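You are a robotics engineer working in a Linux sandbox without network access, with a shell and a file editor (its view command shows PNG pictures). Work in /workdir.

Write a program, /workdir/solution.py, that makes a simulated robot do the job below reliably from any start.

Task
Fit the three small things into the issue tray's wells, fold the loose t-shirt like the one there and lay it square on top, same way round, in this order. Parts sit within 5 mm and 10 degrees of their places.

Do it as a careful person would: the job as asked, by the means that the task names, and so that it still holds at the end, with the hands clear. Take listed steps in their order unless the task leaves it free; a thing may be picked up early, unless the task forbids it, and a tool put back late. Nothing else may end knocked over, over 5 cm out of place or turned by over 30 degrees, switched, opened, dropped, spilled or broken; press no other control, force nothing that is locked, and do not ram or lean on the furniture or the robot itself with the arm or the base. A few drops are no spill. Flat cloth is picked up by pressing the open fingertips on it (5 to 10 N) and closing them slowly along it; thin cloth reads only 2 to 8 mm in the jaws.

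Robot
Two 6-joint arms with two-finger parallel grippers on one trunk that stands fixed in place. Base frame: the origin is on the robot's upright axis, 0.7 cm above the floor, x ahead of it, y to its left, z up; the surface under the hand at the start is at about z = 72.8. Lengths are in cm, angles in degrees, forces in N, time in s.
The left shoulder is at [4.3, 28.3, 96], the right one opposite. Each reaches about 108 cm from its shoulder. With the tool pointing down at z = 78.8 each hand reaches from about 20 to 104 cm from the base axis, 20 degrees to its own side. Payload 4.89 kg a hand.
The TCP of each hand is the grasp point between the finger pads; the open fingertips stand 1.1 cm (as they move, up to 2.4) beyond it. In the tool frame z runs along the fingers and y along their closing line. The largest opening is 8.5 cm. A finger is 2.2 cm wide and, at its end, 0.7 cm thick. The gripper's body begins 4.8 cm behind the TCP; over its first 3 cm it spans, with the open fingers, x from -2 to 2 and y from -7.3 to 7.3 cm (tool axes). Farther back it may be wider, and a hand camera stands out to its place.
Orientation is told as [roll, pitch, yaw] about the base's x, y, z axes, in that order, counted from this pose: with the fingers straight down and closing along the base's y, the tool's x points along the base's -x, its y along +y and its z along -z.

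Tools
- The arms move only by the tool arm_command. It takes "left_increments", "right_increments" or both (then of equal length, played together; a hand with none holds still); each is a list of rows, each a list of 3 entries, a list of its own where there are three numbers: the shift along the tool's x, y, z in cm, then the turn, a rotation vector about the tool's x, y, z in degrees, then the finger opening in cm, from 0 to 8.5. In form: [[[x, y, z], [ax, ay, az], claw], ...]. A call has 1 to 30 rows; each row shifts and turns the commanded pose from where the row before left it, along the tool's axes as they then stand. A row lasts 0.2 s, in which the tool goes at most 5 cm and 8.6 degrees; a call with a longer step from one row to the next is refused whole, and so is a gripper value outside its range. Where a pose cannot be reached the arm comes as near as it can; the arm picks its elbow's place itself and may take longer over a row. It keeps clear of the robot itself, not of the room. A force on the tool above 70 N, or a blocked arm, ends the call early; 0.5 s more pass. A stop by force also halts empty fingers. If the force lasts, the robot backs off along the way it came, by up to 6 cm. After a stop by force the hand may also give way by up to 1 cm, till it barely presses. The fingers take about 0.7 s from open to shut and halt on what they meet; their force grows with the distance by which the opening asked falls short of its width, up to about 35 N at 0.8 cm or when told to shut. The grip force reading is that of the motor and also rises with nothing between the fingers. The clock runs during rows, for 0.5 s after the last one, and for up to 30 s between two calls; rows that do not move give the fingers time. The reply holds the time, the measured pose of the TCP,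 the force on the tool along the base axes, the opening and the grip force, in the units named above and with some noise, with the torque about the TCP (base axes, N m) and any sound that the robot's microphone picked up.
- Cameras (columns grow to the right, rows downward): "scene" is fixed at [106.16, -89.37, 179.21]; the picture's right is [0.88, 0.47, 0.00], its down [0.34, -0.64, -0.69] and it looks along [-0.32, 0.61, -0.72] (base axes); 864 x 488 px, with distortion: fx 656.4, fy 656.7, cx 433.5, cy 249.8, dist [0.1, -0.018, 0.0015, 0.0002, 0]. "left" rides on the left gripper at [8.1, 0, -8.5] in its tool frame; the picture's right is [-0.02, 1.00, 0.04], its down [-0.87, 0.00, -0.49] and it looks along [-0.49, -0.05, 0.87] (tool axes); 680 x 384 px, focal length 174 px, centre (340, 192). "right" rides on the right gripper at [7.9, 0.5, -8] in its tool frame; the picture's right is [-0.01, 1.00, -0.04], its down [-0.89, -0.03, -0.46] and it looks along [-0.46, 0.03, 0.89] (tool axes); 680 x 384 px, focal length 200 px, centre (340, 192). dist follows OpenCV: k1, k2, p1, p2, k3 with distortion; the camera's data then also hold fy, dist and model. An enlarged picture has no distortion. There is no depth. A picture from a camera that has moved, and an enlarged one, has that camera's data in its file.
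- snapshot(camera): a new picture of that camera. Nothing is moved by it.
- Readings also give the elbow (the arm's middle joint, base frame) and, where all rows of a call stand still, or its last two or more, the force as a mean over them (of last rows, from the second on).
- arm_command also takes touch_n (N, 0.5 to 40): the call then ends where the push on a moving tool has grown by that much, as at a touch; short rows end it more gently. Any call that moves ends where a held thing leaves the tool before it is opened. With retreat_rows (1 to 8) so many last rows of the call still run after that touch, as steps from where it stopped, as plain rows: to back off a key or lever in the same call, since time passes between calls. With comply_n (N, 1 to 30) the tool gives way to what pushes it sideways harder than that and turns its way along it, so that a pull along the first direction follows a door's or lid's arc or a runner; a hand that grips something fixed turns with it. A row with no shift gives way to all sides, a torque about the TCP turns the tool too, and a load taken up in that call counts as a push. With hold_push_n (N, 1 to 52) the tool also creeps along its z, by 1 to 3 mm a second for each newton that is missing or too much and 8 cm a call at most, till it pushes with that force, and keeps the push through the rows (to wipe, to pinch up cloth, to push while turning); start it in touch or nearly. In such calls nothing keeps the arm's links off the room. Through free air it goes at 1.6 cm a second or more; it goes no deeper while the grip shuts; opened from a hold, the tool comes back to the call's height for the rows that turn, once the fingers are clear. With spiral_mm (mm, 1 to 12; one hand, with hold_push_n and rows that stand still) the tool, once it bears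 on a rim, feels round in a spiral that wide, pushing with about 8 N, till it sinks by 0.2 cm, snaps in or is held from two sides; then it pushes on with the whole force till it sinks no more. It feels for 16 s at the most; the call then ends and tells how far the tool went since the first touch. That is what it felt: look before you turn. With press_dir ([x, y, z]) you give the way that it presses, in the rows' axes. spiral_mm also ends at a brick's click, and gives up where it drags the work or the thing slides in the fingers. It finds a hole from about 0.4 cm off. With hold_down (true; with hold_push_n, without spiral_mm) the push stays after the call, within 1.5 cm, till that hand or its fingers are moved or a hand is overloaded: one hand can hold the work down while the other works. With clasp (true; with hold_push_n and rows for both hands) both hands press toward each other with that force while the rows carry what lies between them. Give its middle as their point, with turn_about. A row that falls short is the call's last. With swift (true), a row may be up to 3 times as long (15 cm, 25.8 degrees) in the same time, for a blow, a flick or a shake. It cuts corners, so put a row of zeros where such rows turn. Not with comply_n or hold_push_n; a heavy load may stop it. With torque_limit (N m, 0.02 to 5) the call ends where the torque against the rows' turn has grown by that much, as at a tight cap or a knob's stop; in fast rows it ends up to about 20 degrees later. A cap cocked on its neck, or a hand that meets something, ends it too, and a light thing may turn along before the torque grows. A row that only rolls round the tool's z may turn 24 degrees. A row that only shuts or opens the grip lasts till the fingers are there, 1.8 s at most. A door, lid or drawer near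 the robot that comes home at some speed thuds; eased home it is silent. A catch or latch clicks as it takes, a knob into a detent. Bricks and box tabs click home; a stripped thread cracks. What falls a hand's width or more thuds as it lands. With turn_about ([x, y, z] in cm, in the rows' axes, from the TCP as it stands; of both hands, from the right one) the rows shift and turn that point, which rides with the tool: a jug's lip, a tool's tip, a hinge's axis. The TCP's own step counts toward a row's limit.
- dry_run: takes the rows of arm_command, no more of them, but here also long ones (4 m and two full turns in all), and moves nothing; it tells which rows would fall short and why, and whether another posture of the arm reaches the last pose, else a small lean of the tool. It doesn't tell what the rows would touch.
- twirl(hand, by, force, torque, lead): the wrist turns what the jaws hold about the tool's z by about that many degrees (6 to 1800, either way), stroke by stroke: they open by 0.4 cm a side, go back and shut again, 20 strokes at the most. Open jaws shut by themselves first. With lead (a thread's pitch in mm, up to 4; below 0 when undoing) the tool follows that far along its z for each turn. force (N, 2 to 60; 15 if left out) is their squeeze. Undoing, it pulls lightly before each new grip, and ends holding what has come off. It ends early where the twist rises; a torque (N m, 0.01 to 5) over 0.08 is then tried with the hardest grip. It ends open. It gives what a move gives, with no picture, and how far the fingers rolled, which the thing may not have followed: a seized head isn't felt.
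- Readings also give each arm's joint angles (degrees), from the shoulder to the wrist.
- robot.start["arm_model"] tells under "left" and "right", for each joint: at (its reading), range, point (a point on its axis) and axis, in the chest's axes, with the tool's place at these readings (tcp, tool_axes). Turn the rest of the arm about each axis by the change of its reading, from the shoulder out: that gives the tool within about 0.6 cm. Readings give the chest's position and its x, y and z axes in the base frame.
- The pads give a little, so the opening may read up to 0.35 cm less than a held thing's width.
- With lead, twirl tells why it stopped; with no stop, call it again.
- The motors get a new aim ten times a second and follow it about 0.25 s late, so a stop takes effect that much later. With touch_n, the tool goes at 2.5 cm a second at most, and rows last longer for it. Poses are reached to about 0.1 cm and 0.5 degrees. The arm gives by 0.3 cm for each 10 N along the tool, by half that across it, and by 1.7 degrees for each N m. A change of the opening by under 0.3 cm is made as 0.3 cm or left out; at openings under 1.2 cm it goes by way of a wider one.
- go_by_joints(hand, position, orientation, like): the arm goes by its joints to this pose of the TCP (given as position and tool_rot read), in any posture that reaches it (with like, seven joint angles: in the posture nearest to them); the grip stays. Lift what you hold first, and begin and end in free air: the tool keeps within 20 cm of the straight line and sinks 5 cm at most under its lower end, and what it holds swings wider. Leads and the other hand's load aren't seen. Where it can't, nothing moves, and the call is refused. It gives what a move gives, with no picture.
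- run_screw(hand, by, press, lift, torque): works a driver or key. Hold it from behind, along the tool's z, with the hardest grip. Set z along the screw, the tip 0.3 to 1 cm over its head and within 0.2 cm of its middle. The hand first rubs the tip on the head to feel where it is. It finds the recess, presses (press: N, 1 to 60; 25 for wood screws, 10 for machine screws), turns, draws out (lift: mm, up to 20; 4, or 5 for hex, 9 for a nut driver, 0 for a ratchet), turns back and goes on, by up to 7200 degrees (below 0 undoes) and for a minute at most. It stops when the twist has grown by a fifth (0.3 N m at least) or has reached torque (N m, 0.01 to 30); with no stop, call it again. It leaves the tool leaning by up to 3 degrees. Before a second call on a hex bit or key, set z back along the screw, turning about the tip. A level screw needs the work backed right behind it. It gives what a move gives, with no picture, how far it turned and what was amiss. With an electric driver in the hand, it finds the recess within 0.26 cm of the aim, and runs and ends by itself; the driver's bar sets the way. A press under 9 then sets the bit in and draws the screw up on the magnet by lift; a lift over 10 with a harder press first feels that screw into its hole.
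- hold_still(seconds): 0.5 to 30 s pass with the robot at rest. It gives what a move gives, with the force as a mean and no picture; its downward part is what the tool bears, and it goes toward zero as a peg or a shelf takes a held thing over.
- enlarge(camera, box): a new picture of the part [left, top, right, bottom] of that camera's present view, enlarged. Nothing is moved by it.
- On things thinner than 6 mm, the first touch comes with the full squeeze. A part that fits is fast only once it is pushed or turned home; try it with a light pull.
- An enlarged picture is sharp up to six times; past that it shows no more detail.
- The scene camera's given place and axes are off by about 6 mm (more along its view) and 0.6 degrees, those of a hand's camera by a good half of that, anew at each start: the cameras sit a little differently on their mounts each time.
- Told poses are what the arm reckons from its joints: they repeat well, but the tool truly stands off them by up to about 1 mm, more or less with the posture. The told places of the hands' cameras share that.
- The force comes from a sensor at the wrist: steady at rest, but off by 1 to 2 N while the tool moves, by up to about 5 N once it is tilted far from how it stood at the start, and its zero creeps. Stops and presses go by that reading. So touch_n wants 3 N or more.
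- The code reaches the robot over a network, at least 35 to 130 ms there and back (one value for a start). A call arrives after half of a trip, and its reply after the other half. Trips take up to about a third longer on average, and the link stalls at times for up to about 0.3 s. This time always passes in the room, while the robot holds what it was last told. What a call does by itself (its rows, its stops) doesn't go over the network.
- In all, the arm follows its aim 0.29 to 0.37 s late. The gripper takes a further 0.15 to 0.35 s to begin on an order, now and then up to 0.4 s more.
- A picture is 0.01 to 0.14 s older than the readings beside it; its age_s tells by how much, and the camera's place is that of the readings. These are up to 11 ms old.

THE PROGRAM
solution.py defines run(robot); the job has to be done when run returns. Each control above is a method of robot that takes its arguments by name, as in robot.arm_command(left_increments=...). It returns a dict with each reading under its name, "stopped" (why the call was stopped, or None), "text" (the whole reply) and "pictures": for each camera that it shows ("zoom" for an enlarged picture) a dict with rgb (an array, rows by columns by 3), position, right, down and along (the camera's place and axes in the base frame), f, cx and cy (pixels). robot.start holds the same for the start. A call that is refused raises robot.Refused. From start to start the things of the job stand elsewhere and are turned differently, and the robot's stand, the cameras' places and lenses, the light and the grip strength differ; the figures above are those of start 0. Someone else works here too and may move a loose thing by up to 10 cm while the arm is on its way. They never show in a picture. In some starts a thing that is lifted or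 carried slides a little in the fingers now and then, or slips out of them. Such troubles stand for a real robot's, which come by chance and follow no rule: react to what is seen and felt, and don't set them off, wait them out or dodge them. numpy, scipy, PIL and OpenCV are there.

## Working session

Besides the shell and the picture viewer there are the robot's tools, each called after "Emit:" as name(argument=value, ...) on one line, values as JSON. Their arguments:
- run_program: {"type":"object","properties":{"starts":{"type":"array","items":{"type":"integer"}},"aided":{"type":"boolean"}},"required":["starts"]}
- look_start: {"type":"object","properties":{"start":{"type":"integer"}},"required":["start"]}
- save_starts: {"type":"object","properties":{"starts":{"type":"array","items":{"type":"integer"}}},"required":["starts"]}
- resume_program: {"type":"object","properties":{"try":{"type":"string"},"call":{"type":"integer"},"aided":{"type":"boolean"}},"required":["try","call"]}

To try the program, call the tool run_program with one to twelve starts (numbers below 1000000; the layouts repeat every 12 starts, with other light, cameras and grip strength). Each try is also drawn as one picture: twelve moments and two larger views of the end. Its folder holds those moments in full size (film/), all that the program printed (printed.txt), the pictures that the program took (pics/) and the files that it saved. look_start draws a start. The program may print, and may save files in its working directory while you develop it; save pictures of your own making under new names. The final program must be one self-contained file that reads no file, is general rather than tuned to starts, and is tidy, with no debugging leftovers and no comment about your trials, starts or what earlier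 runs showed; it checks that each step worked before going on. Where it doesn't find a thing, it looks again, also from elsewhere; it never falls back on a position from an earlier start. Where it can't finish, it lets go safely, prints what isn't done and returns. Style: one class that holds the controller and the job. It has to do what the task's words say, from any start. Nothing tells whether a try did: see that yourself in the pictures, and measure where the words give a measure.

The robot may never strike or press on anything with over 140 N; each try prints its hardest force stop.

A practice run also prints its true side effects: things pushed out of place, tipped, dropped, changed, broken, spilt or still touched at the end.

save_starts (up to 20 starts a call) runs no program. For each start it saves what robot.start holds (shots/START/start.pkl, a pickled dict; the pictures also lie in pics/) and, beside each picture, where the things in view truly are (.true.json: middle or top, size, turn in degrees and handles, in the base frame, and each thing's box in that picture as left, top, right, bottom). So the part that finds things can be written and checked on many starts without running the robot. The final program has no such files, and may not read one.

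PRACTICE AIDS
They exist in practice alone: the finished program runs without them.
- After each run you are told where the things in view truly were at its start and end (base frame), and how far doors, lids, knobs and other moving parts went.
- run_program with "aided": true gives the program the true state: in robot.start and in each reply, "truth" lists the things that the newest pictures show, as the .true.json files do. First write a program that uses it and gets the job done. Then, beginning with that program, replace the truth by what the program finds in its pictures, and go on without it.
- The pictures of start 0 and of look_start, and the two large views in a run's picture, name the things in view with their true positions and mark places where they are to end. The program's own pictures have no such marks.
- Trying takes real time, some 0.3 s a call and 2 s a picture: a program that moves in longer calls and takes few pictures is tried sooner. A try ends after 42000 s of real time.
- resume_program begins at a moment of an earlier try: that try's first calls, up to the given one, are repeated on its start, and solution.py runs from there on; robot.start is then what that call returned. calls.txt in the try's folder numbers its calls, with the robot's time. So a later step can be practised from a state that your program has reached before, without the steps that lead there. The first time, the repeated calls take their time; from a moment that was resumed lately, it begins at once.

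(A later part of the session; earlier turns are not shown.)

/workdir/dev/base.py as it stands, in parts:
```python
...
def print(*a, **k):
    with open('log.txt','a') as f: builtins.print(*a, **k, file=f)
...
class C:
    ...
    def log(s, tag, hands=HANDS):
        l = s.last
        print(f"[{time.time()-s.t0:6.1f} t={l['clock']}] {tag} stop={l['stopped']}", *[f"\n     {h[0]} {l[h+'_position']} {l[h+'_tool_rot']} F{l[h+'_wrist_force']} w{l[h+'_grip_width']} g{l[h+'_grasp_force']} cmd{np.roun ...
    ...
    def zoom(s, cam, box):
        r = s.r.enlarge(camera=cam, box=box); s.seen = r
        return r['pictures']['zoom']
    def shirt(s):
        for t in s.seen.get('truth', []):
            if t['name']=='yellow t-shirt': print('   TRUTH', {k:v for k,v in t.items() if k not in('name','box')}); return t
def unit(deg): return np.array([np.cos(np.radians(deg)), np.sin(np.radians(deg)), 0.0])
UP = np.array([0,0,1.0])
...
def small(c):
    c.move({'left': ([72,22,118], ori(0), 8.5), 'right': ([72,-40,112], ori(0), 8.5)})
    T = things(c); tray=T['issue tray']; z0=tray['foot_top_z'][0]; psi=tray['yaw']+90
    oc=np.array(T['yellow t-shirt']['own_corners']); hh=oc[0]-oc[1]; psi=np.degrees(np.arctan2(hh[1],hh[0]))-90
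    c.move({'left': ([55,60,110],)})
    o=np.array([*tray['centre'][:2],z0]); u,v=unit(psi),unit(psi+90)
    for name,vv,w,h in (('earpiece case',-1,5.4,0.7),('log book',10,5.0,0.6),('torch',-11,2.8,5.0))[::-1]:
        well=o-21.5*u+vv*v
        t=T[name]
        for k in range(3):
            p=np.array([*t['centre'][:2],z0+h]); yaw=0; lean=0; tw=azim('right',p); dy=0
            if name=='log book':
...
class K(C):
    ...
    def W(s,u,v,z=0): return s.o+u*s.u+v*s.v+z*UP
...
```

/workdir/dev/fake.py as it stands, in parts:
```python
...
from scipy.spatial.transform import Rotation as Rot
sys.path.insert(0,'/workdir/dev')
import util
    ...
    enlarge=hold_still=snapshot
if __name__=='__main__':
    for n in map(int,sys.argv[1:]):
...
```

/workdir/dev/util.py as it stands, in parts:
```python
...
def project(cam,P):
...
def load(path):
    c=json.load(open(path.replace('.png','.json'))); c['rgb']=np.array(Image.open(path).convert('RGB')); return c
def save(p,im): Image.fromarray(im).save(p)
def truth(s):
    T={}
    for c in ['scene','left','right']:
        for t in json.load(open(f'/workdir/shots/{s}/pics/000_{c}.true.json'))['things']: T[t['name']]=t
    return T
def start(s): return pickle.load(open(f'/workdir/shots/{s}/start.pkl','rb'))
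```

```bash
cd /workdir && cat > dev/sheet.py <<'EOF'
import sys,glob,re
sys.path.insert(0,'/workdir/dev')
from util import *
from base import unit,UP
def frame(n):
    T=truth(n%12); t=T['issue tray']; oc=np.array(T['yellow t-shirt']['own_corners']); h=oc[0]-oc[1]; psi=np.degrees(np.arctan2(h[1],h[0]))-90
    return np.array([*t['centre'][:2],t['foot_top_z'][0]]),psi
def num(d): return int(re.search(r'start(\d+)',d).group(1))
def top(cam,n,u0=-35,u1=20,v0=5,v1=105,s=5,z=0.5):
    o,psi=frame(n); us=u1-(np.arange(int((u1-u0)*s))+.5)/s; vs=v1-(np.arange(int((v1-v0)*s))+.5)/s
    U,V=np.meshgrid(us,vs,indexing='ij'); P=o+U[...,None]*unit(psi)+V[...,None]*unit(psi+90)+z*UP
    uv=project(cam,P).astype(np.float32)-.5; im=cv2.remap(cam['rgb'],uv[...,0],uv[...,1],cv2.INTER_CUBIC); g=im.copy()
    for u in range(-100,100,10): cv2.line(g,(0,int((u1-u)*s)),(9999,int((u1-u)*s)),(255,255,255))
    for v in range(-100,200,10): cv2.line(g,(int((v1-v)*s),0),(int((v1-v)*s),9999),(255,255,255))
    im=cv2.addWeighted(im,.8,g,.2,0)
    for u in range(-100,100,10): cv2.putText(im,str(u),(1,int((u1-u)*s)),0,.33,(255,255,255))
    for v in range(-100,200,10): cv2.putText(im,str(v),(int((v1-v)*s),im.shape[0]-3),0,.33,(255,255,255))
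    return im
def tile(ims,cols,names=None,out='/workdir/pics/o.png'):
    h=max(i.shape[0] for i in ims); w=max(i.shape[1] for i in ims); rows=-(-len(ims)//cols); W=np.zeros((h*rows,w*cols,3),np.uint8)
    for k,i in enumerate(ims):
        i=np.ascontiguousarray(i)
        if i.ndim==2: i=np.dstack([i]*3)
        if names: cv2.putText(i,str(names[k]),(22,16),0,.55,(0,0,0),3); cv2.putText(i,str(names[k]),(22,16),0,.55,(255,255,255),1)
        W[k//cols*h:k//cols*h+i.shape[0],k%cols*w:k%cols*w+i.shape[1]]=i
    save(out,W)
if __name__=='__main__':
    m=sys.argv[1]
    if m=='seq':   # seq RUN kind from to
        fs=sorted(glob.glob(f'/workdir/runs/{sys.argv[2]}/pics/*_{sys.argv[3]}.png'))[int(sys.argv[4]):int(sys.argv[5])]
        tile([cv2.resize(load(f)['rgb'],(480,271),interpolation=cv2.INTER_AREA) for f in fs],3,[f.split('/')[-1] for f in fs])
    if m=='top':   # top RUNNO index [u0 u1 v0 v1 s z cols]
        ims=[];nm=[]; a=[float(x) for x in sys.argv[4:]]
        for d in sorted(glob.glob(f'/workdir/runs/{sys.argv[2]}_start*'),key=num):
            fs=sorted(glob.glob(d+'/pics/*_zoom.png'))
            for i in map(int,sys.argv[3].split(',')):
                if -len(fs)<=i<len(fs): ims.append(top(load(fs[i]),num(d),*a[:6])); nm.append(num(d))
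        tile(ims,int(a[6]) if len(a)>6 else 3,nm)
EOF
python3 dev/sheet.py top 007 0,1 -35 15 10 100 4.4 0.5 4; cp pics/o.png pics/o2.png; python3 dev/sheet.py seq 007_start0 scene 3 18; sed -n '/SEE start/,$p' runs/007_start0/log.txt | cut -c1-200
```

```text
  SEE start {'oc': [[16.5, 85.9, 0.2], [16.5, 36.2, 0.2], [-17.0, 21.3, 0.3], [10.2, 87.8, 0.3]], 'neck': [8.8, 49.4, 0.6], 'co': [[-19.5, 20.6, 0.4], [16.5, 36.2, 0.2], [16.5, 85.9, 0.2], [-14.6, 85.
[  61.4 t=61.9] move stop=None 
     r [61.19, -44.98, 102.79] [0.0, 0.1, 0.2] F[-0.1, 0.2, -0.1] w3.46 g0.0 cmd[ 61.22 -44.94 102.8 ]
[  68.4 t=67.0] to pinch stop=None 
     l [85.41, -14.44, 76.38] [0.0, -14.7, -27.9] F[0.1, 0.4, -0.5] w3.56 g0.1 cmd[ 85.45 -14.41  76.42]
[ 173.7 t=70.3] pinch stop=None 
     l [85.42, -14.49, 75.62] [-0.1, -15.0, -27.8] F[-0.2, 0.0, 7.3] w0.36 g31.0 cmd[ 85.45 -14.41  76.42]
[ 279.9 t=73.3] carry stop=None 
     l [67.81, 22.81, 96.67] [0.1, -0.1, 31.9] F[0.2, -0.5, -0.7] w0.33 g30.5 cmd[67.92 22.73 97.2 ]
  SEE shoulder up {'oc': [[16.5, 84.8, 0.2], [15.7, 37.3, 2.7], [-16.4, 61.7, 9.3], [10.3, 86.2, 0.4]], 'neck': [-17.5, 76.4, 7.0], 'co': [[-20.4, 52.2, 2.4], [15.4, 37.0, 1.4], [16.5, 84.8, 0.2], [-1
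[ 382.5 t=77.2] to pinch stop=None 
     r [101.7, -9.49, 76.15] [-0.1, -25.0, 18.6] F[-0.5, -1.5, 0.9] w3.46 g0.0 cmd[101.75  -9.5   76.16]
[ 513.1 t=80.8] pinch stop=None 
     r [101.74, -9.53, 75.74] [-0.3, -25.0, 18.6] F[-1.9, -1.6, 7.7] w0.43 g29.6 cmd[101.75  -9.5   76.16]
  SEE hem pinched {'oc': [[17.0, 83.7, 0.2], [15.0, 38.7, 0.9], [-16.5, 62.0, 9.2], [10.7, 85.2, 0.4]], 'neck': [-17.4, 75.9, 6.8], 'co': [[-21.0, 52.6, 2.8], [15.0, 38.7, 0.9], [17.0, 83.7, 0.2], [-2
[ 635.1 t=83.8] carry stop=None 
     l [68.25, 26.76, 104.74] [-0.2, -0.2, 74.5] F[0.0, -0.2, -0.9] w0.33 g30.1 cmd[ 68.31  26.71 105.2 ] 
     r [83.48, -12.94, 99.78] [0.0, 0.0, -45.6] F[0.6, -0.1, -0.8] w0.4 g27.7 cmd[ 83.47 -12.97 100.2 ]
  SEE lift {'oc': [[16.5, 60.5, 0.2], [-5.9, 32.7, 23.5], [-20.3, 64.2, 15.1], [11.6, 65.0, 0.5]], 'neck': [-18.4, 73.8, 11.8], 'co': [[-4.3, 32.3, 23.4], [16.5, 60.5, 0.2], [-22.7, 76.6, 18.1], [-27.
[ 714.9 t=86.5] carry stop=None 
     l [63.43, 39.06, 114.68] [0.3, -0.1, 84.3] F[-0.2, -0.8, -0.8] w0.33 g29.5 cmd[ 63.5   39.05 115.2 ] 
     r [57.71, -19.42, 114.8] [-0.2, 0.0, -90.4] F[0.5, 1.2, -0.4] w0.36 g26.5 cmd[ 57.71 -19.47 115.2 ]
  SEE spread {'oc': [[-22.7, 21.6, 0.2], [-31.7, 24.8, 38.5], [-27.7, 75.9, 24.3], [-8.4, 73.9, 0.4]], 'neck': [-30.0, 87.7, 21.0], 'co': [[-22.7, 21.6, 0.2], [-8.4, 73.9, 0.4], [-31.3, 89.7, 28.8], [
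[ 763.7 t=88.5] carry stop=None 
     l [48.51, 40.57, 114.65] [-0.4, 0.0, 84.2] F[0.0, -0.4, -0.6] w0.33 g30.0 cmd[ 48.57  40.53 115.2 ] 
     r [42.73, -17.95, 114.89] [-0.2, 0.0, -90.4] F[0.7, 0.8, -0.6] w0.36 g26.7 cmd[ 42.78 -17.99 115.2 ]
  SEE hang {'oc': [[-48.5, 21.6, -4.7], [-46.7, 24.8, 38.6], [-43.0, 76.0, 24.1], [-48.3, 76.7, -15.0]], 'neck': [-47.5, 87.8, 21.2], 'co': [[-49.0, 21.7, -3.4], [-44.3, 22.4, 35.3], [-48.0, 89.7, 29.
[ 892.7 t=93.2] carry stop=None 
     l [95.34, 35.89, 76.35] [-0.4, 0.0, 84.2] F[-0.4, -0.6, 0.2] w0.33 g29.7 cmd[95.35 35.9  76.7 ] 
     r [92.44, -22.92, 76.47] [-0.2, 0.0, -90.4] F[-2.1, 0.3, 3.1] w0.36 g27.2 cmd[ 92.54 -22.91  76.7 ]
  SEE laid {'oc': [[-33.0, 18.4, -6.0], [3.6, 25.4, 1.6], [-9.8, 73.5, 0.1], [-34.0, 72.1, -20.5]], 'neck': [-16.9, 87.0, 0.2], 'co': [[-33.0, 18.4, -6.0], [5.3, 22.5, 1.2], [1.9, 84.6, 1.7], [-31.7, 
[ 956.5 t=95.7] let go stop=None 
     l [95.35, 35.9, 88.23] [-0.4, 0.0, 84.2] F[0.1, -0.1, -0.6] w3.04 g0.1 cmd[95.35 35.9  88.7 ] 
     r [92.51, -22.9, 88.29] [-0.1, 0.0, -90.4] F[0.0, -0.2, 0.0] w2.97 g0.1 cmd[ 92.54 -22.91  88.7 ]
[ 964.1 t=98.6] over stop=None 
     l [67.05, 14.82, 114.31] [0.2, 0.1, -5.8] F[0.0, 0.1, -0.2] w8.51 g0.1 cmd[ 67.13  14.77 114.8 ] 
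     r [62.14, -35.02, 108.45] [0.1, 0.0, -5.8] F[0.1, -0.3, -0.4] w8.51 g0.0 cmd[ 62.2  -34.98 108.8 ]
  SEE S1 {'oc': [[-33.4, 18.6, -6.2], [2.4, 24.6, 2.0], [-9.9, 73.5, 0.1], [-34.4, 72.3, -20.6]], 'neck': [-17.1, 86.9, 0.2], 'co': [[-33.4, 18.6, -6.2], [5.4, 22.5, 1.0], [2.0, 84.7, 1.8], [-31.7, 84
[ 979.3 t=102.4] to pinch stop=None 
     l [89.35, 37.14, 75.43] [-0.3, 0.1, 84.4] F[-0.3, 0.4, 2.1] w3.46 g0.8 cmd[89.29 37.13 75.91] 
     r [78.03, -19.93, 75.55] [0.0, 0.2, -95.6] F[0.4, 0.0, 0.9] w3.53 g0.0 cmd[ 78.16 -19.93  75.91]
[1087.2 t=106.0] pinch stop=None 
     l [89.39, 37.14, 75.51] [-0.2, 0.3, 84.3] F[-1.0, -0.5, 7.6] w0.33 g34.7 cmd[89.29 37.13 75.91] 
     r [78.05, -19.94, 75.53] [0.0, -0.1, -95.7] F[0.1, -0.9, 6.1] w0.36 g34.9 cmd[ 78.16 -19.93  75.91]
[1143.2 t=107.9] carry stop=None 
     l [85.37, 37.74, 99.84] [0.0, -0.1, 84.3] F[0.3, -1.0, -0.6] w0.33 g35.3 cmd[ 85.49  37.81 100.2 ] 
     r [79.76, -20.36, 99.83] [-0.2, -0.1, -95.7] F[0.1, 0.7, -1.1] w0.36 g34.5 cmd[ 79.73 -20.38 100.2 ]
  SEE half up {'oc': [[-16.5, 17.7, 1.8], [-6.6, 23.4, 5.8], [-9.1, 79.4, 2.0], [-33.9, 66.1, -5.2]], 'neck': [-12.0, 85.9, 13.5], 'co': [[-16.5, 17.7, 1.8], [-5.9, 21.7, 24.3], [-10.6, 88.9, 20.8], [
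[1213.4 t=111.0] carry stop=None 
     l [96.66, 36.57, 129.02] [-40.6, -1.5, 84.9] F[0.3, 0.6, -1.2] w0.33 g34.5 cmd[ 96.87  36.62 129.34] 
     r [91.45, -21.96, 129.03] [32.2, 10.4, -92.6] F[0.0, -2.1, -0.4] w0.36 g34.4 cmd[ 91.36 -21.97 129.4 ]
  SEE up {'oc': [[-2.2, 21.7, 27.4], [6.7, 23.3, 35.6], [6.0, 79.7, 31.8], [2.5, 68.4, 8.2]], 'neck': [4.7, 85.9, 42.4], 'co': [[7.4, 21.8, 49.8], [4.4, 89.0, 49.9], [4.4, 89.0, 49.9], [-2.2, 21.7, 27
[1292.9 t=114.7] carry stop=None 
     l [68.4, 39.49, 100.83] [-0.6, -0.1, 84.3] F[0.2, -0.2, -0.3] w0.33 g35.0 cmd[ 68.57  39.48 101.2 ] 
     r [62.81, -18.72, 100.93] [0.1, 0.2, -95.8] F[-0.4, 0.8, -0.4] w0.36 g34.6 cmd[ 62.81 -18.71 101.2 ]
  SEE flap laid {'oc': [[-24.6, 17.7, 1.9], [-22.3, 23.2, 6.9], [-23.4, 79.4, 2.7], [-3.9, 68.4, 0.1]], 'neck': [-25.6, 86.0, 13.9], 'co': [[-22.7, 16.8, 3.0], [-3.9, 68.4, 0.1], [-26.9, 88.8, 21.4], 
[1338.4 t=116.7] carry stop=None 
     l [81.44, 38.21, 91.82] [-0.3, 0.2, 84.3] F[0.1, -0.4, -0.4] w0.33 g34.7 cmd[81.51 38.2  92.2 ] 
     r [75.78, -20.02, 91.98] [0.1, 0.1, -95.8] F[-0.5, 0.6, -0.9] w0.36 g35.0 cmd[ 75.74 -19.99  92.2 ]
  SEE half laid {'oc': [[-23.8, 17.6, 1.8], [-14.7, 23.2, 0.2], [-22.2, 79.0, 1.4], [-3.9, 68.4, 0.1]], 'neck': [-16.4, 86.2, 5.7], 'co': [[-26.2, 17.9, 1.4], [-10.0, 21.6, 17.7], [-11.7, 86.1, 14.9],
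[1393.1 t=118.8] carry stop=None 
     l [94.38, 36.87, 76.91] [-0.3, 0.2, 84.3] F[-0.6, -0.4, 0.7] w0.33 g34.6 cmd[94.44 36.92 77.2 ] 
     r [88.65, -21.33, 76.91] [0.0, 0.1, -95.8] F[-0.4, 0.0, 0.3] w0.36 g35.5 cmd[ 88.68 -21.27  77.2 ]
  SEE laid {'oc': [[-19.6, 17.4, 2.0], [-13.0, 23.0, 0.2], [-20.2, 79.2, 1.3], [-2.0, 68.3, 0.1]], 'neck': [-10.7, 86.0, 0.2], 'co': [[-22.3, 17.6, 1.7], [3.7, 22.7, 1.3], [1.0, 86.2, 1.1], [-23.1, 84
[1427.6 t=121.3] let go stop=None 
     l [94.35, 36.9, 88.88] [-0.2, -0.1, 84.3] F[0.2, -0.4, -0.4] w3.0 g0.0 cmd[94.44 36.92 89.2 ] 
     r [88.67, -21.27, 88.88] [-0.1, -0.1, -95.8] F[0.3, 0.3, -0.3] w3.04 g0.1 cmd[ 88.68 -21.27  89.2 ]
[1429.8 t=124.4] over stop=None 
     l [66.92, 14.8, 114.46] [0.0, -0.2, -5.8] F[0.0, 0.3, 0.1] w8.51 g0.1 cmd[ 67.13  14.77 114.8 ] 
     r [62.23, -35.0, 108.52] [-0.2, 0.1, -5.5] F[0.9, 0.4, 0.3] w8.48 g0.0 cmd[ 62.2  -34.98 108.8 ]
  SEE S2 {'oc': [[-19.6, 17.4, 2.0], [-13.0, 23.0, 0.2], [-20.3, 79.2, 1.3], [-2.0, 68.3, 0.1]], 'neck': [-10.8, 86.0, 0.2], 'co': [[-22.3, 17.6, 1.7], [3.7, 22.5, 1.4], [2.0, 86.2, 2.2], [-23.1, 84.0
```

View /workdir/pics/o.png

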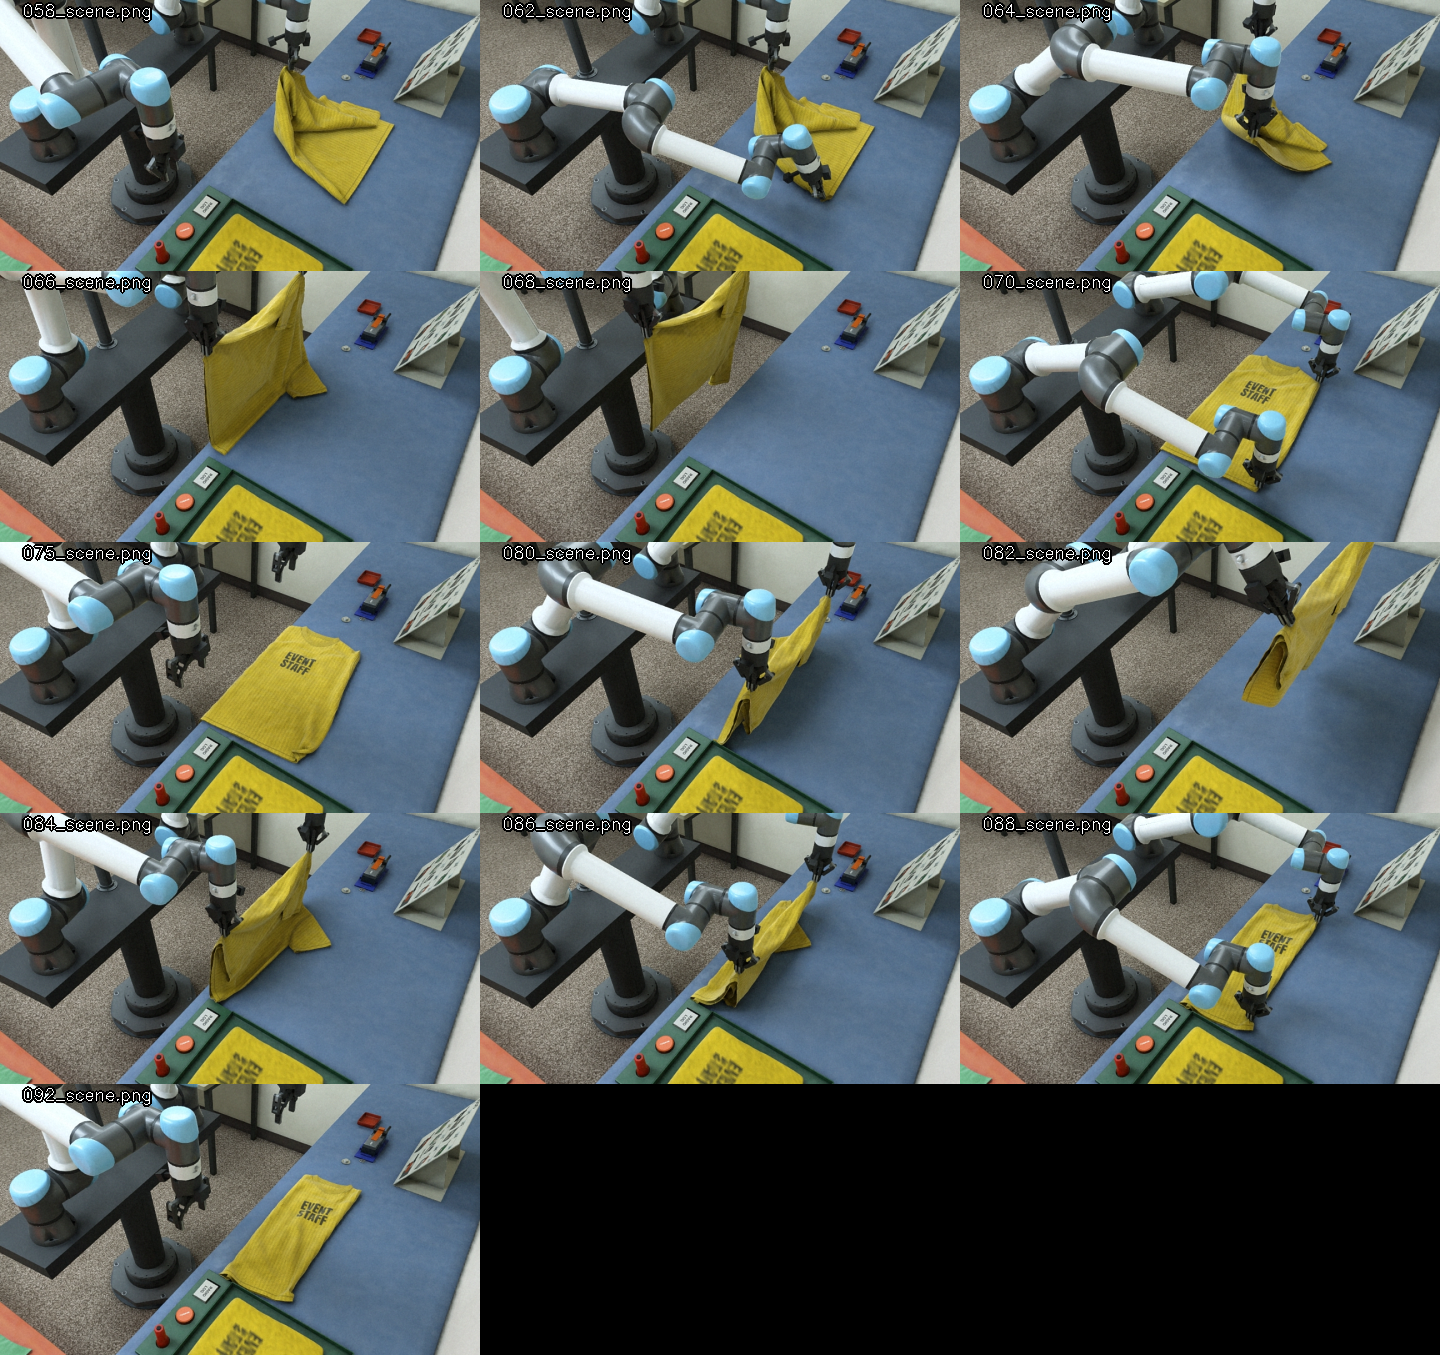

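View /workdir/pics/o2.png

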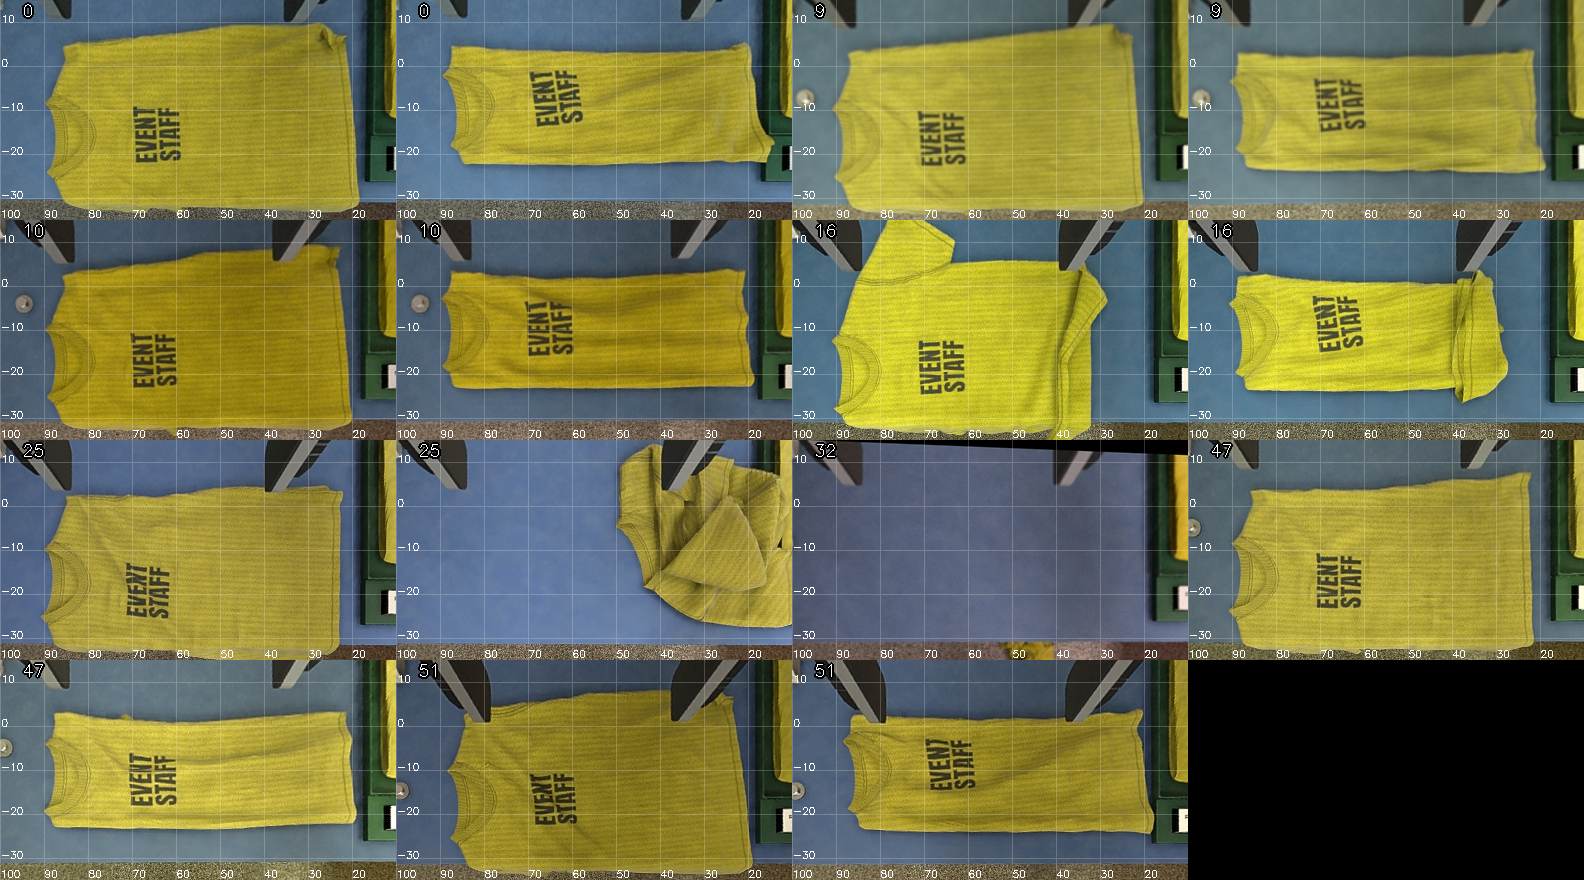

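```bash
cd /workdir && cat > dev/lg.py <<'EOF'
import sys,re,glob
def num(d): return int(re.search(r'start(\d+)',d).group(1))
run=sys.argv[1]; frm=sys.argv[2]; only=[int(x) for x in sys.argv[3:]]
for d in sorted(glob.glob(f'/workdir/runs/{run}_start*'),key=num):
    if only and num(d) not in only: continue
    t=open(d+'/log.txt').read(); t=t[t.find(frm):]
    out=[]
    for m in re.finditer(r'\] ([\w ]+) stop=(\w+).*((?:\n     [lr] .*)+)',t):
        hs=re.findall(r'([lr]) \[.*F\[(.*?)\] w(\S+) g(\S+)',m.group(3))
        if m.group(1) in('over','let go','to pinch','move'): continue
        out.append(m.group(1)[:1].upper()+('!' if m.group(2)!='None' else '')+':'+'/'.join(f"{float(w):.2f}"[1:]+(f"({max(abs(float(x)) for x in f.split(',')):.0f})" if max(abs(float(x)) for x in f.split(','))>3.5 else '') for h,f,w,g in hs))
    print(num(d),' '.join(out), set(re.findall(r'NOTE.*|stop=[^N].*',t)))
EOF
python3 dev/lg.py 007 'SEE start'; grep -h 'SEE up' runs/007_*/log.txt | cut -c1-130; python3 dev/sheet.py seq 007_start32 scene 3 9; cp pics/o.png pics/o2.png;  python3 dev/sheet.py seq 007_start47 scene 10 16; python3 -c "
from PIL import Image; import numpy as np
Image.fromarray(np.vstack([np.array(Image.open(f'pics/{n}.png')) for n in('o2','o')])).save('pics/o.png')"
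```

```text
0 P:.36(7) C:.33 P:.43(8) C:.33/.40 C:.33/.36 C:.33/.36 C:.33/.36 P:.33(8)/.36(6) C:.33/.36 C:.33/.36 C:.33/.36 C:.33/.36 C:.33/.36 set()
9 P:.28(7) C:.28 P:.40(6) C:.28/.36 C:.28/.36 C:.28/.36 C:.28/.36 P:.32(6)/.32(7) C:.32/.32 C:.32/.32 C:.32/.32 C:.32/.32 C:.32/.32 set()
10 P:.36(7) C:.32 P:.36(7) C:.32/.36 C:.32/.32 C:.32/.32 C:.32/.32 P:.32(7)/.40(7) C:.32/.36 C:.32/.36 C:.32/.36 C:.32/.36 C:.32/.36 set()
16 P:.29(7) C:.29 P:.16(8) C:.29/.16 C:.29/.16 C:.29/.16 C:.29/.16 P:.32(7)/.19(6) C:.32/.19 C:.32/.19 C:.32/.19 C:.32/.19 C:.32/.19 set()
25 P:.22(7) C:.18 P:.18(8) C:.18/.15 C:.18/.15 C:.18/.15 C:.18/.15 P:.00(8)/.18(6) C:.00/.18 C:.00/.18(4) C:.00/.15 C:.00/.15 C:.00/.18 set()
32 P:.00(7) C:.00 P:.33(7) C:.00/.33 C:.00/.26 C:.00/.26 C:.00/.33 set()
47 P:.32(8) C:.32 P:.32(8) C:.32/.28 C:.32/.28 C:.32/.28 C:.32/.28 P:.36(7)/.44(7) C:.36/.40 C:.36/.40 C:.36/.36 C:.36/.36 C:.36/.36 set()
51 P:.32(6) C:.32 P:.39(6) C:.32/.37 C:.32/.37 C:.32/.37 C:.32/.37 P:.39(7)/.39(7) C:.39/.39 C:.39/.39 C:.39/.39 C:.39/.39 C:.39/.39 set()
  SEE up {'oc': [[-2.2, 21.7, 27.4], [6.7, 23.3, 35.6], [6.0, 79.7, 31.8], [2.5, 68.4, 8.2]], 'neck': [4.7, 85.9, 42.4], 'co': [[7
  SEE up {'oc': [[0.8, 19.5, 21.6], [6.7, 22.2, 43.1], [6.6, 77.9, 32.4], [5.2, 73.1, 6.9]], 'neck': [5.5, 87.4, 42.7], 'co': [[0.
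  SEE up {'oc': [[-0.1, 40.7, 27.9], [10.0, 29.5, 41.0], [8.6, 82.6, 32.1], [0.8, 70.9, 7.7]], 'neck': [4.2, 87.9, 41.7], 'co': [[
  SEE up {'oc': [[9.1, 24.6, 18.6], [8.9, 24.6, 43.7], [6.9, 32.1, 0.1], [-27.2, 13.7, 2.0]], 'neck': [-10.5, 45.0, 0.2], 'co': [[
  SEE up {'oc': [[3.4, 19.8, 19.0], [7.1, 22.1, 45.0], [6.6, 77.3, 32.4], [3.5, 74.3, 4.9]], 'neck': [5.7, 86.9, 41.3], 'co': [[3.
  SEE up {'oc': [[-1.6, 18.6, 26.6], [7.1, 22.5, 39.9], [6.5, 78.4, 32.7], [-0.9, 69.5, 9.1]], 'neck': [4.7, 85.9, 43.1], 'co': [[
  SEE up {'oc': [[5.2, 24.2, 23.6], [7.4, 24.6, 38.8], [5.8, 79.5, 32.2], [2.9, 71.3, 7.6]], 'neck': [5.2, 87.3, 42.5], 'co': [[-2
```

View /workdir/pics/o.png

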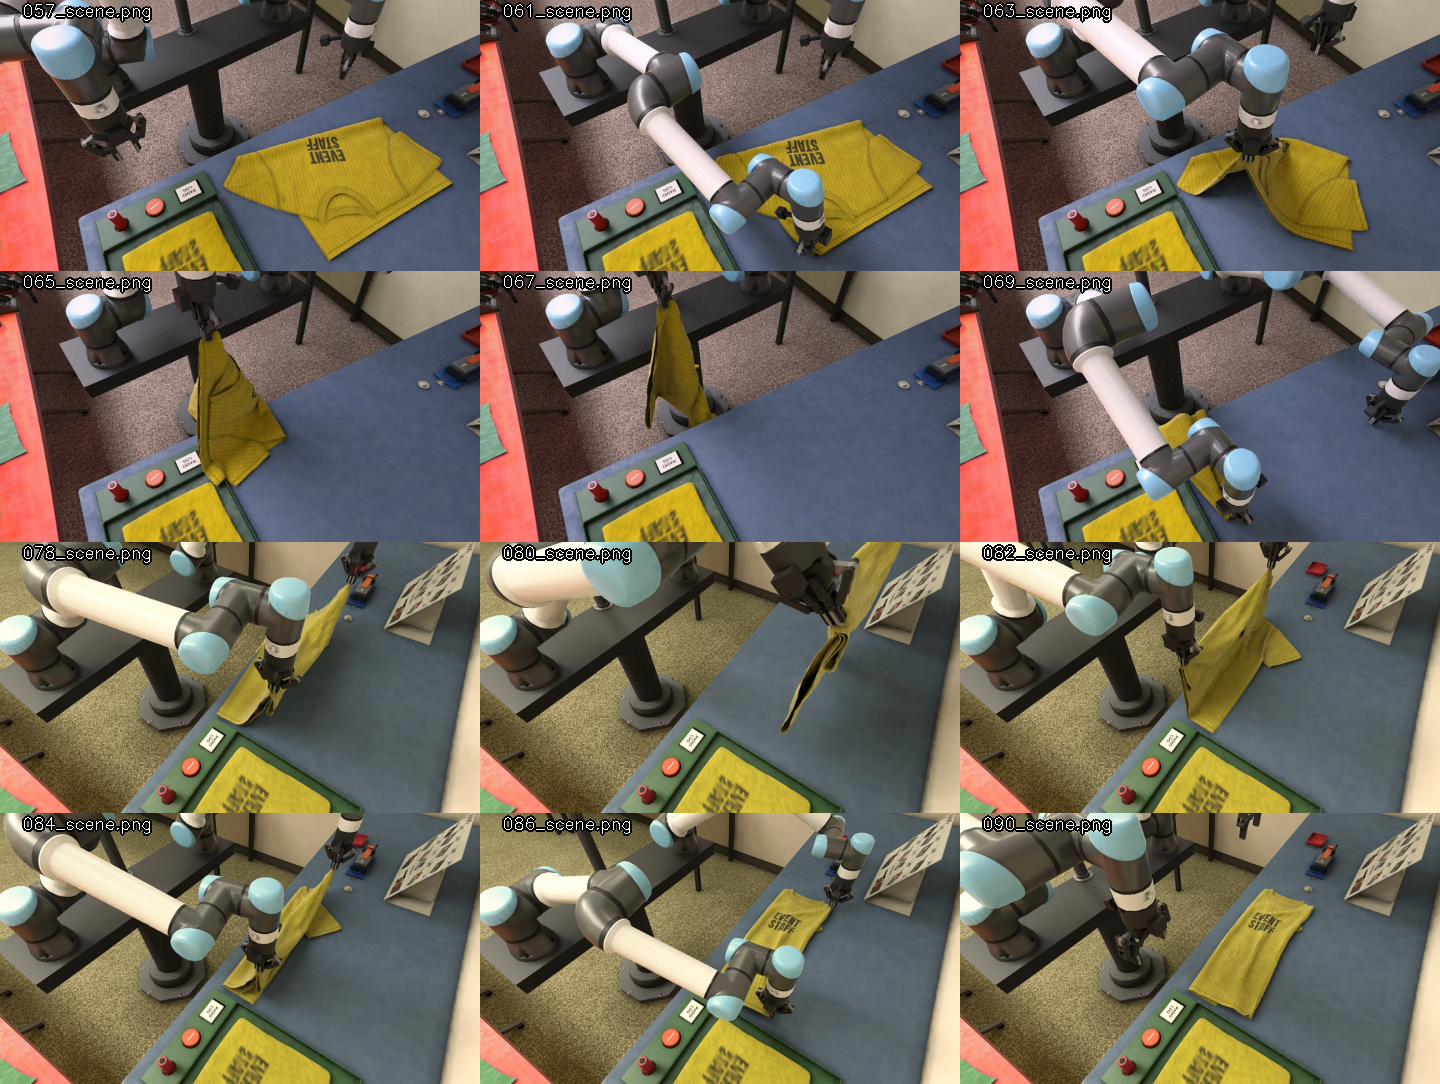

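```bash
cd /workdir && cat > dev/cv.py <<'EOF'
import cv2
from scipy import ndimage as ndi
def project(cam,P):
    P=np.asarray(P,float)-np.asarray(cam['position'])
    z=P@np.asarray(cam['along']); zz=np.maximum(z,1e-3)
    return np.stack([cam['f']*(P@np.asarray(cam['right']))/zz+cam['cx'],cam['f']*(P@np.asarray(cam['down']))/zz+cam['cy']],-1)
def cloth_points(cam,o,psi,box=(-29.5,22,15,100),z=0.6,s=5):
    us=np.arange(box[0],box[1],1/s); vs=np.arange(box[2],box[3],1/s); U,V=np.meshgrid(us,vs,indexing='ij')
    uv=project(cam,o+U[...,None]*unit(psi)+V[...,None]*unit(psi+90)+z*UP).astype(np.float32)-.5
    im=cv2.GaussianBlur(cv2.remap(np.ascontiguousarray(cam['rgb']),uv[...,0],uv[...,1],cv2.INTER_LINEAR).astype(np.float32),(0,0),1)
    y=(im[...,:2].min(-1)-im[...,2])/(im.sum(-1)+30)
    if (y>0.13).sum()<100: return None
    m=ndi.binary_opening(y>0.45*np.median(y[y>0.13]),iterations=2)
    lab,n=ndi.label(m); m=ndi.binary_fill_holes(lab==1+np.argmax(np.bincount(lab.ravel())[1:]))
    return np.stack([U[m],V[m]],-1)
def profile(P,axis,lo,hi,side,step=1.0):
    """extreme of the other coordinate in bins along `axis`"""
    out=[]
    for t in np.arange(lo,hi,step):
        q=P[np.abs(P[:,axis]-t)<step/2,1-axis]
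        if len(q): out.append((t,q.max() if side>0 else q.min()))
    return np.array(out)
def line(E):
    from scipy.stats import theilslopes
    k=theilslopes(E[:,1],E[:,0])[0]; return np.poly1d([k,np.median(E[:,1]-k*E[:,0])])
def neck(P,guess,span=5):
    E=profile(P,0,guess-12-span,guess+12+span,1,0.4); best=None
    a=np.linspace(-11,11,45); model=np.interp(np.abs(a),[0,4,7.4,9.4,13],[-2.6,-2.0,0,-0.8,-2.3])
    for c in np.arange(guess-span,guess+span,0.2):
        d=np.interp(c+a,E[:,0],E[:,1])-model; f=np.polyfit(a,d,1); e=np.mean(np.abs(d-np.polyval(f,a)))+abs(f[0])
        if best is None or e<best[0]: best=(e,c,f[1])
    return best
def spread_marks(P):
    v0,v1=np.percentile(P[:,1],[1,99.9])
    far=line(profile(P,1,v0+6,v0+38,1))
    e,cu,cv_=neck(P,far(v1)-25)
    hem=line(profile(P,0,far(v0)-22,far(v0)-6,-1))
    return far,hem,(e,cu,cv_)
def strip_marks(P):
    v0,v1=np.percentile(P[:,1],[1,99.9])
    far=line(profile(P,1,v0+4,v1-6,1)); near=line(profile(P,1,v0+4,v1-6,-1))
    e,cu,cv_=neck(P,(far(v1)+near(v1))/2,3)
    hem=np.median(profile(P,0,near(v0)+2,far(v0)-2,-1)[:,1])
    return far,near,hem,(e,cu,cv_)
EOF
cd dev && python3 - <<'EOF'
from sheet import *
exec(open('cv.py').read())
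for n in (0,9,10,25,47,51):
    fs=sorted(glob.glob(f'/workdir/runs/007_start{n}/pics/*zoom.png')); o,psi=frame(n)
    far,hem,nk=spread_marks(cloth_points(load(fs[0]),o,psi)); print(n,np.round([far(25),far(88),hem(-4)],1),np.round(nk,2),re.search(r"SEE S1.*('neck': .*?\])",open(f'/workdir/runs/007_start{n}/log.txt').read()).group(1))
    far,near,hem,nk=strip_marks(cloth_points(load(fs[1]),o,psi)); print('    ',np.round([far(25),far(88),near(25),near(88),hem],1),np.round(nk,2),re.search(r"SEE S2.*('neck': .*?\])",open(f'/workdir/runs/007_start{n}/log.txt').read()).group(1))
ims=[]
for n in (0,9,10,25,47,51):
    fs=sorted(glob.glob(f'/workdir/runs/007_start{n}/pics/*right.png')); ims.append(top(load(fs[1]),n,-30,30,-22,22,8,2.0))
for n in (12,24,39,58): ims.append(top(start(n)['pictures']['scene'],n,-30,30,-22,22,8,2.0))
tile(ims[2:],4)
EOF
```

```text
0 [ 9.4  7.1 20.7] [  0.34 -16.49  89.13] 'neck': [-17.1, 86.9, 0.2]
     [  2.9   3.2 -21.7 -22.5  17.8] [  0.43 -10.01  88.08] 'neck': [-10.8, 86.0, 0.2]
9 [ 9.9  2.3 22.3] [  0.42 -18.02  90.23] 'neck': [-17.0, 88.3, 0.1]
     [  2.3   1.8 -24.  -23.5  21.2] [  0.39 -11.28  89.4 ] 'neck': [-10.7, 87.4, 0.1]
10 [ 8.9  5.2 22.5] [  0.39 -17.64  89.17] 'neck': [-17.4, 87.5, 0.1]
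     [  2.9   1.2 -23.1 -23.1  20.4] [  0.37 -10.56  89.22] 'neck': [-10.3, 87.5, 0.1]
25 [ 4.3  1.8 23. ] [  0.5  -18.46  89.88] 'neck': [-17.5, 88.0, 0.2]
     [  8.8   9.6 -26.9  -8.2  15. ] [ 1.39 -8.31 47.86] 'neck': [-10.5, 45.0, 0.2]
47 [ 7.   0.7 22.5] [  0.86 -29.46  89.72] 'neck': [-16.2, 87.7, 0.2]
     [  2.5   0.6 -22.8 -23.5  20.1] [  0.3  -11.87  89.48] 'neck': [-11.6, 87.2, 0.2]
51 [ 7.4  7.4 22.3] [  0.42 -17.8   87.59] 'neck': [-17.1, 86.3, 0.2]
     [  1.5   1.5 -23.9 -23.9  19.9] [  0.44 -11.    87.49] 'neck': [-10.2, 86.1, 0.2]
```

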